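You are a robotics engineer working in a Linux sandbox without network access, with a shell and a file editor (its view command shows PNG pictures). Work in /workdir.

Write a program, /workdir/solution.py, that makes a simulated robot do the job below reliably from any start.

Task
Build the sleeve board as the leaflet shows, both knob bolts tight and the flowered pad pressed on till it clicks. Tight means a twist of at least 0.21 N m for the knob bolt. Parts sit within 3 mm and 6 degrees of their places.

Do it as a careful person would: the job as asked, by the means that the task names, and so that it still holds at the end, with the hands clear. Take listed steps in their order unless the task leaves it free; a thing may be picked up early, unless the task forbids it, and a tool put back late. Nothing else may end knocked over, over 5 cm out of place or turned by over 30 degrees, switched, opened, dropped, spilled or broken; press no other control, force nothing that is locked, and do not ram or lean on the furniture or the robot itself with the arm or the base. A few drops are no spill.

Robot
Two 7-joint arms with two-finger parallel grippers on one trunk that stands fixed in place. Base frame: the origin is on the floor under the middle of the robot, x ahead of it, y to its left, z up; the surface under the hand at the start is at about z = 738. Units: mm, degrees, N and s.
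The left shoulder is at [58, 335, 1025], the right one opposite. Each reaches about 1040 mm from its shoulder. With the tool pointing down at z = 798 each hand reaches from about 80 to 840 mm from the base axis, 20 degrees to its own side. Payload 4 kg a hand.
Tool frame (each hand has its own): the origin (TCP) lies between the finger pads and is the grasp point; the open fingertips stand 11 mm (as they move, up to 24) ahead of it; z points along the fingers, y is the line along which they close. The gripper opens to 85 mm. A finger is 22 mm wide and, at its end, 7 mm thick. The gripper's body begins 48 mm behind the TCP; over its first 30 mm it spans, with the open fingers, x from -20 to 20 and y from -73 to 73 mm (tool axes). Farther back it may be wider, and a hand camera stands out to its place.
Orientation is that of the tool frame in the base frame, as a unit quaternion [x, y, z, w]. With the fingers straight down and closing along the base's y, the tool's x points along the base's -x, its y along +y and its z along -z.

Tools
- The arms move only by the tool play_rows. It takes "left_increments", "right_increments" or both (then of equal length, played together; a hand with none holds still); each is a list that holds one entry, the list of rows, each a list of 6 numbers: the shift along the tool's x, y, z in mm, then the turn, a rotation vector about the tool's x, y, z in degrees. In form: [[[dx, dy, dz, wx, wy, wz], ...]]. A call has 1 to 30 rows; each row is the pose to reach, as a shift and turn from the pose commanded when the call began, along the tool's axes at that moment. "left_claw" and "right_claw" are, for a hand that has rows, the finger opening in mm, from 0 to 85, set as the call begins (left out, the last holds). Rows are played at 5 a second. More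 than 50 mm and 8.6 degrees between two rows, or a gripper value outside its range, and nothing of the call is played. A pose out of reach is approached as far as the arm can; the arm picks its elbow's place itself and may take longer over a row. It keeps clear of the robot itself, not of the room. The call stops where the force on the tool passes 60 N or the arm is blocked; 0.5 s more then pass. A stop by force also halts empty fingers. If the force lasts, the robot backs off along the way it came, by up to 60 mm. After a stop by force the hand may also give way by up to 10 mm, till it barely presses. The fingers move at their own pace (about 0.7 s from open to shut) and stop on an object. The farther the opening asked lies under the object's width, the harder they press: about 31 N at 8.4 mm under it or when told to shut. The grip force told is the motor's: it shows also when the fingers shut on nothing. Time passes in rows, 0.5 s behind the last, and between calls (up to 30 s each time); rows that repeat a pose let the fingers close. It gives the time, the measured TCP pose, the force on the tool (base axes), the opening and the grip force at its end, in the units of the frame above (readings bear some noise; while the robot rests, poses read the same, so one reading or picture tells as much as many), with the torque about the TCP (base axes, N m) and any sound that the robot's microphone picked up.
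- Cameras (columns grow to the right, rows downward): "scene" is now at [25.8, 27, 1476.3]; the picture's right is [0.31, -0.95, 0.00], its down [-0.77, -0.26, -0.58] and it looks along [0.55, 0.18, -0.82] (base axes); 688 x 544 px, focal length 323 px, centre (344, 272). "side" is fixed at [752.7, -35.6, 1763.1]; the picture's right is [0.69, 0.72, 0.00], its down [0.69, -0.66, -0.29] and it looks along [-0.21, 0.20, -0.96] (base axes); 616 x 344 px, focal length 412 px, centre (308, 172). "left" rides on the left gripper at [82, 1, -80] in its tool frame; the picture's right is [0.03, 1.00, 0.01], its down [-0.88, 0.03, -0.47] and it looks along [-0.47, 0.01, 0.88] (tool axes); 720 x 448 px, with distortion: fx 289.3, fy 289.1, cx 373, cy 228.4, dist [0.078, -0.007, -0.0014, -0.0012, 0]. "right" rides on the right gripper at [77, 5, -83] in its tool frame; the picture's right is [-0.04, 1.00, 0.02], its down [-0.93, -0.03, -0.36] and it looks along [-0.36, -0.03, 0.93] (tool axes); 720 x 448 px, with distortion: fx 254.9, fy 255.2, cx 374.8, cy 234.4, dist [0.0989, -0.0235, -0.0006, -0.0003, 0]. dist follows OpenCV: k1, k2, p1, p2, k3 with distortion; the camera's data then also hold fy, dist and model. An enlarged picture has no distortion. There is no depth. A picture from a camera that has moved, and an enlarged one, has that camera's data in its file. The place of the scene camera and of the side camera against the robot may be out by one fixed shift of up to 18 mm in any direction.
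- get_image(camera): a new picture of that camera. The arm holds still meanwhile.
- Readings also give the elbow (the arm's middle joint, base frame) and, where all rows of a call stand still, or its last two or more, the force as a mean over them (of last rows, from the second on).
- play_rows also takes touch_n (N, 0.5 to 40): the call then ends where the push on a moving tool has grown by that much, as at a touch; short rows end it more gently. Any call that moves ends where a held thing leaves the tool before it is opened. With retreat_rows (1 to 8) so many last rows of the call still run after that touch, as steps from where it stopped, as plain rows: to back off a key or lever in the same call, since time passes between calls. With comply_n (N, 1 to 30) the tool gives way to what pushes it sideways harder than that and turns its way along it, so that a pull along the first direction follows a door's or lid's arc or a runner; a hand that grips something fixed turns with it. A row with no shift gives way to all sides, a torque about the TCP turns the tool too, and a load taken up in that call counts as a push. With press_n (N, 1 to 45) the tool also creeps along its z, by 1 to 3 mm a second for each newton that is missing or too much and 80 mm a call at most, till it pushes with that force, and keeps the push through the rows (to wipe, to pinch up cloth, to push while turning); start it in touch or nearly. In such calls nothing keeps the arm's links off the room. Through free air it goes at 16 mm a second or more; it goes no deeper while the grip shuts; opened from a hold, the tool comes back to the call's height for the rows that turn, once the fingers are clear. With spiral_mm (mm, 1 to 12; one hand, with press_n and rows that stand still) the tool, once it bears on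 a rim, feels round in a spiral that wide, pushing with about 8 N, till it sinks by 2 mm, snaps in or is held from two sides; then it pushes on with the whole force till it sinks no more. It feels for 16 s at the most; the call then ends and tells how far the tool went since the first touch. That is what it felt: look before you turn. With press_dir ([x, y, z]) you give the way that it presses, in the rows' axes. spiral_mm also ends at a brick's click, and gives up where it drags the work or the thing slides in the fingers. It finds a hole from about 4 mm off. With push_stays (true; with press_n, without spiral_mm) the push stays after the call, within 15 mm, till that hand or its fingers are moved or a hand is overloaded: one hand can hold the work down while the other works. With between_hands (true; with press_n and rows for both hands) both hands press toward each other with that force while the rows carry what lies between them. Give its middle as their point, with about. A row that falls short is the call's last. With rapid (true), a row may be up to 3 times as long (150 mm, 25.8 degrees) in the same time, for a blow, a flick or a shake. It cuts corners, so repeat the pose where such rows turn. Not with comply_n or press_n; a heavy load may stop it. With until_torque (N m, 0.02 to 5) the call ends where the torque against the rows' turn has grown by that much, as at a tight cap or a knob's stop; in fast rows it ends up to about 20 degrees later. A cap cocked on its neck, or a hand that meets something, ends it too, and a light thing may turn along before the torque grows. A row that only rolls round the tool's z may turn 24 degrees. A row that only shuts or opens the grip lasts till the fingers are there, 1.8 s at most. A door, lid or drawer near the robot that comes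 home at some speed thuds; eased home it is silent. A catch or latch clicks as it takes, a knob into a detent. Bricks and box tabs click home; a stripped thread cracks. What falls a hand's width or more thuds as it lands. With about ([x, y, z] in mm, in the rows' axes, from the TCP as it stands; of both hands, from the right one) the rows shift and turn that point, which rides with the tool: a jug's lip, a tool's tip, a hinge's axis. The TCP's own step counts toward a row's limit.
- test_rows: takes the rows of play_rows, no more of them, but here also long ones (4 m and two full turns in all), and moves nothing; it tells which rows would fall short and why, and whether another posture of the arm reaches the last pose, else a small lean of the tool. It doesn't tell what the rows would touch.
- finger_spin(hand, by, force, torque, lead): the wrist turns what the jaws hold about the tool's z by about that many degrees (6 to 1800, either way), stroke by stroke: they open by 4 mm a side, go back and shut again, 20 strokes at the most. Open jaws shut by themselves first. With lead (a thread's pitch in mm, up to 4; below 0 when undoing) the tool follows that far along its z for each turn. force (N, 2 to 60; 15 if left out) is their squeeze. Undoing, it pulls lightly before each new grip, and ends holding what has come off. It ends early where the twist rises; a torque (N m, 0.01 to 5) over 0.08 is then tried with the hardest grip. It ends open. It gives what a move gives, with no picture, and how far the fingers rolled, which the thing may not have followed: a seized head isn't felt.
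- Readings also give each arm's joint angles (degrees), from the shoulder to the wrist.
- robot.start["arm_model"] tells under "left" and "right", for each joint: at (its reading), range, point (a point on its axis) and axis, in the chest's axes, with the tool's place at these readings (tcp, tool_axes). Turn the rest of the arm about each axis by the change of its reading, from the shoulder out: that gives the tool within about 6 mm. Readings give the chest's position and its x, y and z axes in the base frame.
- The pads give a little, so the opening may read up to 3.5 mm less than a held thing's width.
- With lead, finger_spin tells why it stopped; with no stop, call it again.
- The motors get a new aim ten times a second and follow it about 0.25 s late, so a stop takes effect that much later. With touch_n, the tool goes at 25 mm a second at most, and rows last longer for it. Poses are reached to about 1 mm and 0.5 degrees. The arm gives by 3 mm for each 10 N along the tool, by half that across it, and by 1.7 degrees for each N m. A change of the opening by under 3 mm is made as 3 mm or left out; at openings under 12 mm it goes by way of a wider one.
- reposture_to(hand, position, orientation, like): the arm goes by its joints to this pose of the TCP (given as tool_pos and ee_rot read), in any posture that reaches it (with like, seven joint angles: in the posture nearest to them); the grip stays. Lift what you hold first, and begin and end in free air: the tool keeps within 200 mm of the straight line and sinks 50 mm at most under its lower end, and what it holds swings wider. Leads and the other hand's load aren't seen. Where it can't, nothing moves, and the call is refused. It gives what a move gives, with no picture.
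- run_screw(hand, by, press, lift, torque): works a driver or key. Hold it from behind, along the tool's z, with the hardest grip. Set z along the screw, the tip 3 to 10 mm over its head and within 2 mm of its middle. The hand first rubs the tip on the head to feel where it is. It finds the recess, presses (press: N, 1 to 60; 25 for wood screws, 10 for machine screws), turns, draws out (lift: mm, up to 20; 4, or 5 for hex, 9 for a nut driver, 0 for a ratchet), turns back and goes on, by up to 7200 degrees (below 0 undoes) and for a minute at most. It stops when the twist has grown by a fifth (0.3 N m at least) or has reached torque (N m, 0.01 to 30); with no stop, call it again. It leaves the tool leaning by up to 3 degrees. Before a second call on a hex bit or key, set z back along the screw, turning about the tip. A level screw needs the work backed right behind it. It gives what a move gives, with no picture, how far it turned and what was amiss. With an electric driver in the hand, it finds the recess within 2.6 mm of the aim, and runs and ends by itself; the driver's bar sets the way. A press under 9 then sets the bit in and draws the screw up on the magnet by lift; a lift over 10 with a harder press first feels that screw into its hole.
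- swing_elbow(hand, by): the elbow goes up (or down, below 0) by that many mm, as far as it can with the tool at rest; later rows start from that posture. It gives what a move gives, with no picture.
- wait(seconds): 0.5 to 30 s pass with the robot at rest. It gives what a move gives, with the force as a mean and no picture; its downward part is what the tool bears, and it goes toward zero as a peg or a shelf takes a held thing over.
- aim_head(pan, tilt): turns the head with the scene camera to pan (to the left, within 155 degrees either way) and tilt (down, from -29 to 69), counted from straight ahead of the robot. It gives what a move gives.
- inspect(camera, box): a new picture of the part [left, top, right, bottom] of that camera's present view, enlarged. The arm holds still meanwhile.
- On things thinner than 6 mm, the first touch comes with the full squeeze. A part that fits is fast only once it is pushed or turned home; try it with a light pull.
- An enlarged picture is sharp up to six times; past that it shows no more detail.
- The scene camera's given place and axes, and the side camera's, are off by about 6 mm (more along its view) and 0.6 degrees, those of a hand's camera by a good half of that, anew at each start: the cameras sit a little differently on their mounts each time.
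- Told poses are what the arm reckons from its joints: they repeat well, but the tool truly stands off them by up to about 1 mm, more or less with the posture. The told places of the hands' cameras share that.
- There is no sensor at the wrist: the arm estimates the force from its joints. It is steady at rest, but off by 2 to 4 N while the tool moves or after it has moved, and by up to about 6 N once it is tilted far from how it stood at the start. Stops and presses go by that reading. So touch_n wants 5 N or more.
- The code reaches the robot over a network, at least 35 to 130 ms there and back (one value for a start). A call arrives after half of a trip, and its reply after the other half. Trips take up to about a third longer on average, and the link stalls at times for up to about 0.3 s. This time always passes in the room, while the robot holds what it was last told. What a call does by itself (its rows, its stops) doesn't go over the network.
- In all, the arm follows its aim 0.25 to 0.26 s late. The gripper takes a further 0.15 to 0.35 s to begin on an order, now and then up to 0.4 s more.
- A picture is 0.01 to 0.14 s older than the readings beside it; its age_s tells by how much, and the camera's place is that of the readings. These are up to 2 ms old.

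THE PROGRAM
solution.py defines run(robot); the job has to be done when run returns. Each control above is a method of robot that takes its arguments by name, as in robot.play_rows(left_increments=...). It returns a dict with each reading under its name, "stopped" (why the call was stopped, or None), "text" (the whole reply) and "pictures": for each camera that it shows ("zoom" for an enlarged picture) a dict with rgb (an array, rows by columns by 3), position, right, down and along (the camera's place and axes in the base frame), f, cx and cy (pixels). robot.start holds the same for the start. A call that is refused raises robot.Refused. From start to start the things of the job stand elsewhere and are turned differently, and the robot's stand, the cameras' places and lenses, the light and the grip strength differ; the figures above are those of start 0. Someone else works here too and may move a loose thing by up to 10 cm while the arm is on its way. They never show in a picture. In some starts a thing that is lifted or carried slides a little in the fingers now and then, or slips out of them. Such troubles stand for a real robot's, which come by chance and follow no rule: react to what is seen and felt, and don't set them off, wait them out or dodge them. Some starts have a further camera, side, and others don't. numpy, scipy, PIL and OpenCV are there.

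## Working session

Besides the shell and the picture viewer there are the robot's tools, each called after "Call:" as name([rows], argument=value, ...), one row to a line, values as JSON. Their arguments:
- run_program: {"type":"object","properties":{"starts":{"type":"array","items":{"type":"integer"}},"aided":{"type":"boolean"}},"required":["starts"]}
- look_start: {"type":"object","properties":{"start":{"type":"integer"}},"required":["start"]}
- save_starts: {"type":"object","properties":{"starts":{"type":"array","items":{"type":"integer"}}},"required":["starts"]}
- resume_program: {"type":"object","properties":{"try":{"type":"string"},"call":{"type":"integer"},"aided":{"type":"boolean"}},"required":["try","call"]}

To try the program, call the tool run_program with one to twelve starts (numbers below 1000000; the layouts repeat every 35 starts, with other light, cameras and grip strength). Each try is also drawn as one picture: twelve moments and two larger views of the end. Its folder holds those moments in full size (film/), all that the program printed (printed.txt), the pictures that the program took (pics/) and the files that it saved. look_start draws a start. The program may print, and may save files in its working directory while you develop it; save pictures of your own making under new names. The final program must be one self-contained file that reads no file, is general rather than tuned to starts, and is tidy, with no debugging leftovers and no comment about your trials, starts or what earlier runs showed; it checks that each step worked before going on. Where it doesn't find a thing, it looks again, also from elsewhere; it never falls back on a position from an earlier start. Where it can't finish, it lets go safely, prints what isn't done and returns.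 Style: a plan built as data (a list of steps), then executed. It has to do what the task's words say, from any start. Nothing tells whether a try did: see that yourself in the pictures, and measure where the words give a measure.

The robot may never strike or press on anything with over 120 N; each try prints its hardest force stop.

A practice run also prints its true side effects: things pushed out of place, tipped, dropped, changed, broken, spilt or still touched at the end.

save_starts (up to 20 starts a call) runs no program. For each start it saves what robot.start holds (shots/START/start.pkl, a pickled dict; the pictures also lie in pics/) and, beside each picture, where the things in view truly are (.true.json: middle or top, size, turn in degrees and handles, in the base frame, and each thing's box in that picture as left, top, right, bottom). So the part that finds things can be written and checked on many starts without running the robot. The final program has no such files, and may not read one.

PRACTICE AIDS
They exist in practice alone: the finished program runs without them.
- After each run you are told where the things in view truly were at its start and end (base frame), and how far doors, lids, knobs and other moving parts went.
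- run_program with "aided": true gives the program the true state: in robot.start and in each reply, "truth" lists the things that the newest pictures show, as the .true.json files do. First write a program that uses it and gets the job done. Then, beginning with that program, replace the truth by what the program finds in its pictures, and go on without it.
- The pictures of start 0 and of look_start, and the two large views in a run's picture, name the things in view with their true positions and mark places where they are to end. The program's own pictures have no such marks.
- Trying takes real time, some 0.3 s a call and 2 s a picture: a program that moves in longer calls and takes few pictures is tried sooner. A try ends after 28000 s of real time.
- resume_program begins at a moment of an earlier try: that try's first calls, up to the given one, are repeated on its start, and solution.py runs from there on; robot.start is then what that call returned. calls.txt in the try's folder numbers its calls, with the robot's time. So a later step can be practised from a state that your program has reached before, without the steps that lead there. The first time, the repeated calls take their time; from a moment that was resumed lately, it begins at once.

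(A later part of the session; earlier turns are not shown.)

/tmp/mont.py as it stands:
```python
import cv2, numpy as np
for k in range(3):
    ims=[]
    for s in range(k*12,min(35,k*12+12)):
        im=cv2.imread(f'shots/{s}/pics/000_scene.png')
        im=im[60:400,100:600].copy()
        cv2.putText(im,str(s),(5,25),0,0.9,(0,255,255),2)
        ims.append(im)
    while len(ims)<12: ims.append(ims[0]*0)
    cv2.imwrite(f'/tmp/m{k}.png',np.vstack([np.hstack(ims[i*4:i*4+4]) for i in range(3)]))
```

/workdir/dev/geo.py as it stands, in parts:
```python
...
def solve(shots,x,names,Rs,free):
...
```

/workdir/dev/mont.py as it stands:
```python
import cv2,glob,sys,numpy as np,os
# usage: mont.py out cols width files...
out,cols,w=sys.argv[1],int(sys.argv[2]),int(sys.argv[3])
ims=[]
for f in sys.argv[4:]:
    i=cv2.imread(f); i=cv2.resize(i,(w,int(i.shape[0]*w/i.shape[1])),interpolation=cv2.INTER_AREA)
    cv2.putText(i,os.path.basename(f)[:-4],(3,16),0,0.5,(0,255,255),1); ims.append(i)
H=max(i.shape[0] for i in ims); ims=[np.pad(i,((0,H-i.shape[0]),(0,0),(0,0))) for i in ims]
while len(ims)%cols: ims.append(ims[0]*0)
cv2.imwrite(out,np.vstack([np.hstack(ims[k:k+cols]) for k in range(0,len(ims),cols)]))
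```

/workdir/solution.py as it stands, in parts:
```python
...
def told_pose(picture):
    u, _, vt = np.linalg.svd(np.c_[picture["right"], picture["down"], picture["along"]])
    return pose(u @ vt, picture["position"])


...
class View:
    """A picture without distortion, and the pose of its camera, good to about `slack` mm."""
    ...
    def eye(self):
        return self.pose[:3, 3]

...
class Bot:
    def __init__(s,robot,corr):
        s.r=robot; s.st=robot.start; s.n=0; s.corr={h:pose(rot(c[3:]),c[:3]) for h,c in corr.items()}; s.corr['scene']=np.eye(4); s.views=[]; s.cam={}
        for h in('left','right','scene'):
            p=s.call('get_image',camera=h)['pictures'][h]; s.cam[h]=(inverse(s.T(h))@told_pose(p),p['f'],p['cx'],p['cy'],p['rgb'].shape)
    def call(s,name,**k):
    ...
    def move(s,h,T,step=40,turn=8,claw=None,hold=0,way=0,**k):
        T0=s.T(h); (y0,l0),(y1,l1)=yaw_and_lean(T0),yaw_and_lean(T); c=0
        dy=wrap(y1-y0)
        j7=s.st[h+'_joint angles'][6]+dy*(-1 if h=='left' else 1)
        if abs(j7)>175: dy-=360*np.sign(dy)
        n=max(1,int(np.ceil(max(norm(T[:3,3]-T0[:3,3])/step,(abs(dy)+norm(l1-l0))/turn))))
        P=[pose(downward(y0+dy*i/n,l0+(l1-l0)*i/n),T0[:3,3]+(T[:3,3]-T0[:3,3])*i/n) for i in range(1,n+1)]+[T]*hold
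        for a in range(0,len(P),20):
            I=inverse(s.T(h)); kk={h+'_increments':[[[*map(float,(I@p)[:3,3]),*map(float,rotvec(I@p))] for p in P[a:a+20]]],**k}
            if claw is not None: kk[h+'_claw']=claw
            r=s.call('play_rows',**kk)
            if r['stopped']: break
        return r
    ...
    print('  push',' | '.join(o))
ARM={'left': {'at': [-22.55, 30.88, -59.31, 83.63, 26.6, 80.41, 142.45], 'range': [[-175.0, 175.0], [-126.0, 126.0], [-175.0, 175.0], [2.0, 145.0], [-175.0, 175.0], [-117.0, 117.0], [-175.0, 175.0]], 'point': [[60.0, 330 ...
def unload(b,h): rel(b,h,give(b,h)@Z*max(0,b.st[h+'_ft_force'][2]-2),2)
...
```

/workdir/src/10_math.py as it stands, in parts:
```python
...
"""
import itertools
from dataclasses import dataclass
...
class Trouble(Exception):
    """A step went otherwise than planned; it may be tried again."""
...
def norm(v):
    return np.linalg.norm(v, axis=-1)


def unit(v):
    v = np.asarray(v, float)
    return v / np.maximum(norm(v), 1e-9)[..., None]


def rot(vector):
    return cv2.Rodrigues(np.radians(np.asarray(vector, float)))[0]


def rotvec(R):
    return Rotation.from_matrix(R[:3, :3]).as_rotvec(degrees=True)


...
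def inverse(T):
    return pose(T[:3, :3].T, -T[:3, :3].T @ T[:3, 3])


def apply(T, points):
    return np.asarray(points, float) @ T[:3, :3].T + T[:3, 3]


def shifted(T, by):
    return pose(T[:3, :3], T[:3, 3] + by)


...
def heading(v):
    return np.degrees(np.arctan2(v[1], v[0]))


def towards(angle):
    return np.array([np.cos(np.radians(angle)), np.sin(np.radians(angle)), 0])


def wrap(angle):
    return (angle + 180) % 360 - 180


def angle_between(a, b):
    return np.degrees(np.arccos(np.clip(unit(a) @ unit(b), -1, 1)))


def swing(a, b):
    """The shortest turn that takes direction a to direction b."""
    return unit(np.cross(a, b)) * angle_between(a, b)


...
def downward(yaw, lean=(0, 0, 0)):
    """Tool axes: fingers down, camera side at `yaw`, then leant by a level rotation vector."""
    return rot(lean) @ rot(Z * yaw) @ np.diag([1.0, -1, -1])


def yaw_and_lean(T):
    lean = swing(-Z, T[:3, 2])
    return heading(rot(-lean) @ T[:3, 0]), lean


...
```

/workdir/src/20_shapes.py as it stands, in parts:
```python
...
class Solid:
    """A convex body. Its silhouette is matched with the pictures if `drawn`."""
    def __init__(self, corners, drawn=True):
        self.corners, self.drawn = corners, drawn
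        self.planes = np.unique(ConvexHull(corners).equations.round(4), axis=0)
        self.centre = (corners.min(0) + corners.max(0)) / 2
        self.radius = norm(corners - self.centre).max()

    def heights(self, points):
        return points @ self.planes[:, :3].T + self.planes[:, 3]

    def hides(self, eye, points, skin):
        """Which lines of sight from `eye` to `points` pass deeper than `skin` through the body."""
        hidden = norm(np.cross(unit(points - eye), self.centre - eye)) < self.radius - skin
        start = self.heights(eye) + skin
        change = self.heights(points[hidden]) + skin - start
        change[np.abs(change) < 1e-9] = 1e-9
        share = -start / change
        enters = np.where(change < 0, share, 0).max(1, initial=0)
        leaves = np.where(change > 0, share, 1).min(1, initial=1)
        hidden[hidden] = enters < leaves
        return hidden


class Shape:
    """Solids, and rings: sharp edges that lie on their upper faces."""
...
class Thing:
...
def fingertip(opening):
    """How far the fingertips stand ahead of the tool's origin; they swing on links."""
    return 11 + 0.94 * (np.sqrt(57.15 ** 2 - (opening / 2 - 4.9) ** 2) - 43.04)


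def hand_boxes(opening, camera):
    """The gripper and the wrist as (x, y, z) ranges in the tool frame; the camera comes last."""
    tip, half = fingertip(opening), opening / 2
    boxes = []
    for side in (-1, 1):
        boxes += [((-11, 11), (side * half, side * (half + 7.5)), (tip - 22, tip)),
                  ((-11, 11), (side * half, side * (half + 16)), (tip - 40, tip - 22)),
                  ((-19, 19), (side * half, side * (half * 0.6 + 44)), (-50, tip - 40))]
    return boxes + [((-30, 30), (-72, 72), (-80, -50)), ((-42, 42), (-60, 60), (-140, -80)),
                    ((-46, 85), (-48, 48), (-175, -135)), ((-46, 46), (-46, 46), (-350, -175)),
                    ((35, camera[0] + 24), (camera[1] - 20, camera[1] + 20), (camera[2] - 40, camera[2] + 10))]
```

```bash
cd /workdir; d=$(ls -d runs/* | tail -1); head -c -1700 $d/printed.txt | cut -c1-820;  python3 dev/mont.py /tmp/a.png 3 600 $d/fit*.png
```

```text
dict_keys(['stopped', 'text', 'clock', 'left_tool_pos', 'left_ee_rot', 'left_ft_force', 'left_torque', 'left_opening', 'left_gripper_force', 'left_joint angles', 'left_elbow', 'right_tool_pos', 'right_ee_rot', 'right_ft_force', 'right_torque', 'right_opening', 'right_gripper_force', 'right_joint angles', 'right_elbow', "left joints allow a turn about the tool's z of", 'chest position', 'chest axes', 'head pan, tilt', 'truth', 'pictures', 'arm_model'])
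  nudge [0.87, 1.1, 1.22]
10 grip 152.3 [449.2, 487.9, 794.9] F [1.0, -1.5, 6.1] M [-0.19, 0.09, 0.09] o 33.2 12.6 []
11 lifted 153.2 [445.4, 489.9, 822.6] F [0.6, 0.8, -0.1] M [-0.15, 0.11, -0.01] o 33.2 13.5 ['stopped in row 3 (left hand): the held thing left the tool; the commanded pose is now the measured one']
riser [507.92 296.13 788.95] yaw -67.37 tilt 0.31 [([385.0, 479.0, 767.0], -155.0, 0, [738.0, 797.0])]
plank [508.45 295.59 737.28] yaw -67.35 tilt 0.00 riser [509.74 297.89 787.9 ] yaw -67.28 tilt 2.19 [(1.0, 0.6312849162011173), (0.64, 0.6081632653061224), (0.9873417721518988, 0.6625)] [array([-0.32,  1.91, -3.7 ]), array([ 3.8 , -3.36,  2.99]), array([-4.6 , -2.07,  9.16])]
  nudge [0.76, 0.36, 0.33]
  push -1.0,0.1,-1.0:-0,1,2 | -0.7,0.1,-3.3:-1,1,1 | -0.4,0.0,-4.3:1,0,1 | -0.2,0.1,-6.7:0,1,2 | -0.4,-0.1,-8.0:0,2,0 | -1.1,-0.4,-10.4:1,0,-0 | -0.6,0.8,-12.4:0,0,2 | -0.5,-0.3,-13.4:-0,2,1 | -0.3,-0.2,-15.6:0,1,1 | -0.7,0.6,-17.5:1,-0,-0 | -0.3,-0.2,-18.6:1,0,0 | -0.6,0.9,-20.7:0,-0,1 | -0.3,-0.3,-22.6:-1,1,2 | -0.5,-0.2,-24.4:0,2,2 | -0.5,-0.1,-25.4:0,2,1
[([385.0, 479.0, 767.0], -155.0, 0, [738.0, 797.0])]
released [([385.0, 479.0, 767.0], -155.0, 0, [738.0, 797.0])]
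  nudge [0.95, 0.34]
  push -0.7,-0.4,-1.3:0,1,1 | -0.4,1.1,-4.3:2,1,2 | -0.9,-0.2,-7.3:1,1,2 | -0.6,0.6,-9.4:1,1,3 | -0.5,-0.7,-12.0:-0,1,2 | -1.0,0.8,-14.5:1,2,1 | -0.8,0.7,-16.8:1,1,2 | -0.5,0.2,-20.4:0,-0,1 | -1.2,-0.4,-22.6:1,0,2 | 0.1,0.2,-24.8:-0,2,1 | -1.6,-0.4,-27.7:1,2,1 | -0.6,0.1,-30.3:1,2,2 | -0.4,0.5,-33.1:0,1,0 | -0.6,0.5,-35.4:-0,1,1 | -1.2,0.0,-38.3:-0,2,1 | -0.7,0.0,-40.4:0,1,1
pushed [([385.0, 479.0, 767.0], -155.0, 0, [738.0, 797.0])]
  nudge [0.74, 1.32, 0.66, 1.4, 0.61, 0.41, 1.15]
  nudge [0.33]
  push -0.6,-0.1,-1.1:0,4,-0 | -0.7,0.2,-2.1:-0,3,0 | -0.5,-0.9,-4.0:0,2,0 | -0.8,0.3,-6.1:-1,2,-0 | 0.1,-0.7,-7.4:-2,1,0 | -0.4,0.7,-9.7:0,2,0 | -0.9,-0.3,-10.8:0,0,1 | -0.7,-0.2,-12.9:-1,1,1
([519.0, 267.0, 822.0], -91.0, 0, [802.0, 841.0])
released ([520.0, 268.0, 761.0], -149.0, 0, [741.0, 781.0])
  nudge [0.4, 0.72, 0.64]
  push -0.3,-0.4,-0.1:-2,-0,4 | -0.3,-0.4,-0.1:-3,0,8 | 0.0,-0.1,-0.3:-2,-0,13 | 0.0,-0.1,-0.3:-3,-0,17 | -0.1,-0.2,-0.4:-3,0,22 | -0.2,-0.2,-0.4:-3,-0,28 | -0.2,0.0,-0.2:-4,0,32 | -0.2,0.0,-0.2:-6,-1,37 | -0.2,0.0,-0.3:-6,-0,41 | -0.2,0.0,-0.3:-8,0,47 | -0.3,0.0,-0.3:-7,1,50
pushed ([520.0, 268.0, 761.0], -149.0, 0, [741.0, 781.0])
  nudge [3.6, 4.5, 10.25, 7.41, 7.31, 1.32, 1.06]
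  nudge [0.27]
  push -0.3,0.4,-1.5:0,4,1 | -1.6,0.1,-2.5:1,2,-0 | -0.4,0.3,-4.5:1,2,0 | -0.5,0.2,-6.6:-0,2,-1 | -0.9,0.1,-8.8:0,0,-1 | -0.8,-0.2,-9.9:1,1,-0 | -0.9,-0.1,-12.0:0,1,-1
([557.0, 182.0, 761.0], 104.0, 0, [741.0, 781.0])
released ([557.0, 182.0, 761.0], 104.0, 0, [741.0, 781.0])
  nudge [0.18]
  push -0.4,-0.
```

```bash
cd /workdir; python3 - <<'E'
import re
p='src/20_shapes.py'; s=open(p).read()
s=s.replace('''        self.radius = norm(corners - self.centre).max()


def holes(''','''        self.radius = norm(corners - self.centre).max()

    @functools.cached_property
    def cloud(self):
        """Points spread over the surface."""
        spacing = np.clip(self.radius / 25, 3, 12)
        points = []
        for solid in self.solids:
            for a, b, c in solid.corners[ConvexHull(solid.corners).simplices]:
                count = int(max(norm(b - a), norm(c - a), norm(c - b)) / spacing) + 1
                i, j = np.triu_indices(count + 1)
                points.append(a + np.outer(i / count, b - a) + np.outer(1 - j / count, c - a))
        points = np.vstack(points)
        return points[np.unique((points / spacing).round(), axis=0, return_index=True)[1]]


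def holes(''')
s=s[:s.index('def hand_boxes')]+'''def hand_boxes(opening, camera):
    """The gripper and the wrist as (x, y, z) ranges in the tool frame; the camera comes last."""
    tip, half = fingertip(opening), opening / 2
    boxes = []
    for side in (-1, 1):
        boxes += [((-11, 11), (side * half, side * (half + 7.5)), (tip - 19, tip)),
                  ((-12, 12), (side * half, side * (half + 18)), (tip - 40, tip - 19)),
                  ((-19, 19), (side * half, side * (half * 0.6 + 46)), (-50, tip - 40))]
    boxes += [((-22, 22), (-73, 73), (-82, -50)), ((-42, 42), (-46, 46), (-140, -70)),
              ((-60, -35), (-22, 22), (-110, -62)), ((-46, 85), (-48, 48), (-175, -135)),
              ((-46, 46), (-46, 46), (-350, -175)),
              ((35, camera[0] + 28), (camera[1] - 18, camera[1] + 18), (camera[2] - 40, camera[2] + 8))]
    return np.sort(np.array(boxes, float), axis=2)
'''
open(p,'w').write(s)
p='src/10_math.py'; s=open(p).read(); s=s.replace('import itertools','import functools\nimport itertools'); open(p,'w').write(s)
E
cat > src/40_robot.py <<'E'
# ---------------------------------------------------------------- the robot

class Dropped(Trouble):
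    """The held thing has left the fingers."""


class Camera:
    def __init__(self, rig, name, arm=None):
        self.rig, self.name, self.arm = rig, name, arm
        self.correction = np.eye(4)
        self.slack = 0.25 if arm else 1.0
        self.read_seat()

    def read_seat(self):
        picture = self.rig.call("get_image", camera=self.name)["pictures"][self.name]
        self.seat = inverse(self.carrier) @ told_pose(picture)
        self.f, self.middle = picture["f"], np.array([picture["cx"], picture["cy"]])
        self.size = np.array(picture["rgb"].shape[1::-1], float)

    @property
    def carrier(self):
        return self.arm.tool if self.arm else np.eye(4)

    @property
    def pose(self):
        return self.carrier @ self.seat @ self.correction

    def pixels(self, points):
        local = apply(inverse(self.pose), points)
        return local[..., :2] / np.maximum(local[..., 2:], 5) * self.f + self.middle

    def covers(self, point):
        return bool(np.all((self.pixels(point) > 0.03 * self.size) & (self.pixels(point) < 0.97 * self.size)))

    def enlarge(self, corner, size):
        box = [float(v) for v in (*corner, *(corner + size))]
        return self.rig.call("inspect", camera=self.name, box=box)["pictures"]["zoom"]

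    def view(self, picture):
        hands = [arm.body(with_camera=arm is not self.arm) for arm in self.rig.arms]
        return View(picture, self.correction, self.slack, hands)

    def frame(self, points, tiles=(1, 1)):
        """The corner and the tile size of a part of the picture that holds the points."""
        pixels = np.clip(self.pixels(points), 0, self.size)
        share = np.clip((np.ptp(pixels, axis=0) / self.size / tiles).max(), 1 / 6, 1 / max(tiles))
        whole = self.size * share * tiles
        return np.clip((pixels.min(0) + pixels.max(0) - whole) / 2, 0, self.size - whole + 1e-9), self.size * share

    def look(self, points=None, margin=0.0):
        """A view of the points and so much round them; without points, of everything."""
        if points is None:
            return self.view(self.enlarge(np.zeros(2), self.size))
        around = np.vstack([np.atleast_2d(points) + margin * side for side in (X, -X, Y, -Y, Z, -Z)])
        return self.view(self.enlarge(*self.frame(around)))

    def mosaic(self, points, tiles=(3, 2)):
        """One sharp view of a wide area, put together from enlargements of equal exposure."""
        corner, size = self.frame(points, tiles)
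        whole = self.enlarge(np.zeros(2), self.size)
        parts = [self.enlarge(corner + size * (i, j), size) for j in range(tiles[1]) for i in range(tiles[0])]
        first = parts[0]
        extent = tuple(np.array(first["rgb"].shape[1::-1]) * tiles)

        def onto_mosaic(picture, image):
            zoom = first["f"] / picture["f"]
            shift = [first[c] - 0.5 - zoom * (picture[c] - 0.5) for c in ("cx", "cy")]
            return cv2.warpAffine(image.astype(np.float32), np.c_[np.eye(2) * zoom, shift], extent)

        rgb = onto_mosaic(whole, whole["rgb"])
        for part in parts:
            tile = onto_mosaic(part, part["rgb"])
            inside = onto_mosaic(part, np.ones(part["rgb"].shape[:2])) > 0.99
            rgb[inside] = tile[inside] * rgb[inside].mean(0) / tile[inside].mean(0)
        return self.view({**first, "rgb": rgb})


class Arm:
    WRIST = 309.6                                # from the wrist's centre to the tool's origin
    UPPER, FORE = 421.0, 314.5
    JOINT_GIVE = np.array([0.5] * 4 + [2.0] * 3) * 1e-6    # radians for each N mm
    TOOL_GIVE = np.diag([0.15, 0.15, 0.3])       # mm for each N, in the tool's axes
    NEUTRAL = np.array([0.0, 25, 0, 90, 0, 65, 0])

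    def __init__(self, rig, name):
        self.rig, self.name = rig, name
        self.side = 1 if name == "left" else -1
        model = rig.robot.start["arm_model"][name]
        chest = np.array(rig.state["chest position"])
        self.zero, self.limits = np.array(model["at"]), np.array(model["range"])
        self.points, self.axes = model["point"] + chest, unit(model["axis"])
        self.zero_tool = pose(Rotation.from_matrix(np.transpose(model["tool_axes"])).as_matrix(), model["tcp"] + chest)
        self.shoulder = np.r_[self.points[0, :2], self.points[1, 2]]
        self.camera = Camera(rig, name, self)
        self.held, self.grip = None, None

    def read(self, what):
        return np.array(self.rig.state[f"{self.name}_{what}"], float)

    @property
    def tool(self):
        return pose(Rotation.from_quat(self.read("ee_rot")).as_matrix(), self.read("tool_pos"))

    @property
    def opening(self):
        return float(np.clip(self.read("opening"), 0, 85))

    def boxes(self, opening):
        return hand_boxes(opening, self.camera.seat[:3, 3])

    def body(self, with_camera=True):
        boxes = self.boxes(self.opening)[:None if with_camera else -1]
        return Thing("hand", Shape([Solid(box(*ranges)) for ranges in boxes]), self.tool)

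    def forward(self, joints):
        """The tool's pose and the Jacobian at these joint angles."""
        R, p, points, axes = np.eye(3), np.zeros(3), [], []
        for point, axis, angle in zip(self.points, self.axes, joints - self.zero):
            points.append(R @ point + p)
            axes.append(R @ axis)
            R = R @ rot(axis * angle)
            p = points[-1] - R @ point
        tool = pose(R, p) @ self.zero_tool
        return tool, np.c_[np.cross(axes, tool[:3, 3] - points), axes].T

    def follow(self, poses, joints):
        """The joint angles with which the arm would end a way, or None if it cannot go it."""
        joints = joints.copy()
        weight = np.array([1, 1, 1, 300, 300, 300])
        for goal in poses:
            before = joints.copy()
            for _ in range(8):
                tool, jacobian = self.forward(joints)
                miss = np.r_[goal[:3, 3] - tool[:3, 3], np.radians(rotvec(goal @ inverse(tool)))] * weight
                if norm(miss) < 1:
                    break
                jacobian *= weight[:, None]
                joints += np.degrees(jacobian.T @ np.linalg.solve(jacobian @ jacobian.T + 100 * np.eye(6), miss))
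            room = np.minimum(joints - self.limits[:, 0], self.limits[:, 1] - joints)
            room_before = np.minimum(before - self.limits[:, 0], self.limits[:, 1] - before)
            if norm(miss) >= 1 or np.any((room < 5) & (room < room_before - 0.1)) or np.abs(joints - before).max() > 35:
                return None
        return joints

    def strain(self, tool):
        """0 for a pose that is easily reached with the elbow up, 1 at the edge of what can be."""
        line = tool[:3, 3] - self.WRIST * tool[:3, 2] - self.shoulder
        span = norm(line)
        if not 270 < span < 728:
            return np.inf
        line /= span
        bend = np.arccos((span ** 2 + self.FORE ** 2 - self.UPPER ** 2) / (2 * span * self.FORE))
        forearm = line * np.cos(bend) - unit(Z - line * line[2]) * np.sin(bend)
        twist = abs(wrap(heading(tool[:3, 1]) + 90 - heading(line)))
        return max(0, (span - 680) / 48, (330 - span) / 60, (angle_between(forearm, tool[:3, 2]) - 95) / 15,
                   (twist - 110) / 45)

    def give(self):
        """How far the tool yields to a force on it: a matrix of mm for each N."""
        tool, jacobian = self.forward(self.read("joint angles"))
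        return (jacobian[:3] * self.JOINT_GIVE) @ jacobian[:3].T + tool[:3, :3] @ self.TOOL_GIVE @ tool[:3, :3].T

    def play(self, poses, opening=None, **options):
        """Takes the tool through the poses; returns why it was stopped, or None."""
        if opening is not None:
            options[f"{self.name}_claw"] = float(np.clip(opening, 0, 85))
        for first in range(0, len(poses), 21):
            steps = [inverse(self.tool) @ goal for goal in poses[first:first + 21]]
            rows = [[float(v) for v in (*step[:3, 3], *rotvec(step))] for step in steps]
            stopped = self.rig.call("play_rows", **{f"{self.name}_increments": [rows]}, **options)["stopped"]
            if self.held:
                self.held.pose = self.tool @ self.grip
                if stopped and "left the tool" in stopped:
                    raise Dropped(f"the {self.held.kind} slipped out of the fingers")
            if stopped:
                return stopped
        return None

    def line_to(self, goal, stride=15.0, **options):
        return self.play(between(self.tool, goal, stride, stride / 4), **options)

    def shift(self, by, stride=15.0, **options):
        return self.line_to(shifted(self.tool, by), stride, **options)

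    def centre_on(self, goal, within=0.35, tries=6):
        """Trims the tool's place in the level; the joints move in small steps, so it takes some tries."""
        for attempt in range(tries):
            miss = goal[:3, 3] - self.tool[:3, 3]
            if norm(miss[:2]) < within * (1 + attempt / tries) and abs(miss[2]) < 2 * within:
                break
            self.shift(0.7 * miss)

    def set_fingers(self, opening):
        self.play([self.tool], opening)

    def reposture(self, goal, like):
        self.rig.call("reposture_to", hand=self.name, position=goal[:3, 3].tolist(), like=like.tolist(),
                      orientation=Rotation.from_matrix(goal[:3, :3]).as_quat().tolist())
        if self.held:
            self.held.pose = self.tool @ self.grip


def between(start, goal, stride, turn, long_way=False):
    """Poses from `start` (left out) to `goal`, on a straight line."""
    (yaw, lean), (goal_yaw, goal_lean) = yaw_and_lean(start), yaw_and_lean(goal)
    sweep = wrap(goal_yaw - yaw)
    sweep -= 360 * np.sign(sweep) * long_way
    way = goal[:3, 3] - start[:3, 3]
    count = int(max(norm(way) / stride, (abs(sweep) + norm(goal_lean - lean)) / turn)) + 1
    return [pose(downward(yaw + sweep * t, lean + (goal_lean - lean) * t), start[:3, 3] + way * t)
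            for t in np.arange(1, count + 1) / count]


class Rig:
    """The robot with its latest readings."""

    def __init__(self, robot):
        self.robot, self.state = robot, robot.start
        self.left, self.right = self.arms = Arm(self, "left"), Arm(self, "right")
        self.head = Camera(self, "scene")

    def call(self, control, **arguments):
        try:
            reply = getattr(self.robot, control)(**arguments)
        except self.robot.Refused as refusal:
            raise Trouble(f"{control} was refused: {refusal}") from refusal
        if "left_tool_pos" in reply:
            self.state = reply
        return reply

    def other(self, arm):
        return self.right if arm is self.left else self.left

    def aim_head(self, pan, tilt):
        self.call("aim_head", pan=pan, tilt=tilt)
        self.head.read_seat()
E
cat > dev/e5.py <<'E'
import pickle
def dump(name,views,extra=None):
    pickle.dump(([dict(rgb=np.clip(v.rgb,0,255).astype(np.uint8),f=v.f,cx=v.middle[0]+.5,cy=v.middle[1]+.5,position=v.told[:3,3],right=v.told[:3,0],down=v.told[:3,1],along=v.told[:3,2],pose=v.pose,slack=v.slack,hands=[(h.pose,[s.corners for s in h.shape.solids]) for h in v.hands]) for v in views],extra),open(name+'.pkl','wb'))
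def run(robot):
    rig=Rig(robot)
    for arm in rig.arms:
        az=-62*arm.side
        W=pose(downward(az+180,swing(-Z,-Z+0.5*towards(az))),(330,500*arm.side,1100))
        T=arm.tool; up=pose(T[:3,:3],(430,T[1,3],1090))
        for lw in(False,True):
            path=between(T,up,40,8)+between(up,W,40,8,lw); q=arm.follow(path,arm.read('joint angles'))
            if q is not None: break
        print(arm.name,lw,q); print(arm.play(path),arm.read('joint angles'),arm.read('elbow'))
        like=arm.follow(between(arm.forward(arm.NEUTRAL)[0],W,40,8),arm.NEUTRAL); print(like,arm.strain(W)); t=rig.state['clock']
        arm.reposture(W,like); print(arm.read('joint angles'),rig.state['clock']-t,rig.state['stopped'],arm.read('elbow'))
    rig.aim_head(4,55)
    vs=[rig.head.mosaic(box((210,960),(-560,660),(738,)))]+[a.camera.look() for a in rig.arms]
    dump('survey',vs,rig.call('get_image',camera='scene')['truth'])
    for i,v in enumerate(vs): cv2.imwrite('v%d.png'%i,v.rgb[:,:,::-1])
E
cat src/[1-4]0* dev/e5.py > solution.py
```

```text
(no output)
```

Call:
run_program(starts=[17], aided=true)

```text
start 17: the program crashed; ended at 4 s after 5 calls; force stops 0; side effects: none; picture: runs/012_start17/film.png
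truly, at the start (base frame, mm): base plank middle [652.0, 139.0, 748.0], turned -87.0 degrees; riser block middle [670.0, 387.0, 769.0], turned 177.0 degrees; tapered board middle [762.0, 150.0, 751.0], turned -94.0 degrees; dowel middle [714.0, 73.0, 756.0], turned -49.0 degrees; dowel middle [532.0, -29.0, 759.0], turned -83.0 degrees; dowel middle [590.0, -69.0, 759.0], turned 118.0 degrees; dowel middle [794.0, -118.0, 759.0], turned 111.0 degrees; washer middle [641.0, -160.0, 782.0], turned 94.0 degrees; washer middle [652.0, -228.0, 782.0], turned -70.0 degrees; flowered pad middle [531.0, 90.0, 748.0], turned -76.0 degrees; knob bolt middle [736.0, -246.0, 749.0], turned 147.0 degrees; knob bolt middle [705.0, -363.0, 749.0], turned 65.0 degrees; hardware stand middle [646.0, -194.0, 763.0], turned -81.0 degrees
truly, at the end (base frame, mm): base plank middle [652.0, 139.0, 748.0], turned -87.0 degrees; riser block middle [670.0, 387.0, 769.0], turned 177.0 degrees; tapered board middle [762.0, 150.0, 751.0], turned -94.0 degrees; dowel middle [714.0, 73.0, 756.0], turned -49.0 degrees; dowel middle [532.0, -29.0, 759.0], turned -83.0 degrees; dowel middle [590.0, -69.0, 759.0], turned 118.0 degrees; dowel middle [794.0, -118.0, 759.0], turned 111.0 degrees; washer middle [641.0, -160.0, 782.0], turned 94.0 degrees; washer middle [652.0, -228.0, 782.0], turned -70.0 degrees; flowered pad middle [531.0, 90.0, 748.0], turned -76.0 degrees; knob bolt middle [736.0, -246.0, 749.0], turned 147.0 degrees; knob bolt middle [705.0, -363.0, 749.0], turned 65.0 degrees; hardware stand middle [646.0, -194.0, 763.0], turned -81.0 degrees
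left True None
Traceback (most recent call last):
  File "solution.py", line 734, in call
    reply = getattr(self.robot, control)(**arguments)
Refused: row 1 steps farther than a row can; nothing moved

The above exception was the direct cause of the following exception:

Traceback (most recent call last):
  File "solution.py", line 759, in run
    print(arm.name,lw,q); print(arm.play(path),arm.read('joint angles'),arm.read('elbow'))
                                ~~~~~~~~^^^^^^
  File "solution.py", line 680, in play
    stopped = self.rig.call("play_rows", **{f"{self.name}_increments": [rows]}, **options)["stopped"]
              ~~~~~~~~~~~~~^^^^^^^^^^^^^^^^^^^^^^^^^^^^^^^^^^^^^^^^^^^^^^^^^^^^^^^^^^^^^^^
  File "solution.py", line 736, in call
    raise Trouble(f"{control} was refused: {refusal}") from refusal
<run_path>.Trouble: play_rows was refused: row 1 steps farther than a row can; nothing moved
```

```bash
cd /workdir; d=$(ls -d runs/* | tail -1); python3 -c "
import cv2,numpy as np
a,b,c=[cv2.imread('$d/v%d.png'%i) for i in range(3)]
cv2.imwrite('/tmp/a.png',np.vstack([cv2.resize(a,(1440,759),interpolation=cv2.INTER_AREA),np.hstack([b,c])]))"
```

```text
[ WARN:0@0.007] global loadsave.cpp:275 findDecoder imread_('runs/012_start17/v0.png'): can't open/read file: check file path/integrity
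[ WARN:0@0.007] global loadsave.cpp:275 findDecoder imread_('runs/012_start17/v1.png'): can't open/read file: check file path/integrity
[ WARN:0@0.007] global loadsave.cpp:275 findDecoder imread_('runs/012_start17/v2.png'): can't open/read file: check file path/integrity
Traceback (most recent call last):
  File "<string>", line 4, in <module>
    cv2.imwrite('/tmp/a.png',np.vstack([cv2.resize(a,(1440,759),interpolation=cv2.INTER_AREA),np.hstack([b,c])]))
                                        ~~~~~~~~~~^^^^^^^^^^^^^^^^^^^^^^^^^^^^^^^^^^^^^^^^^^^
cv2.error: OpenCV(4.12.0) /io/opencv/modules/imgproc/src/resize.cpp:4208: error: (-215:Assertion failed) !ssize.empty() in function 'resize'
```

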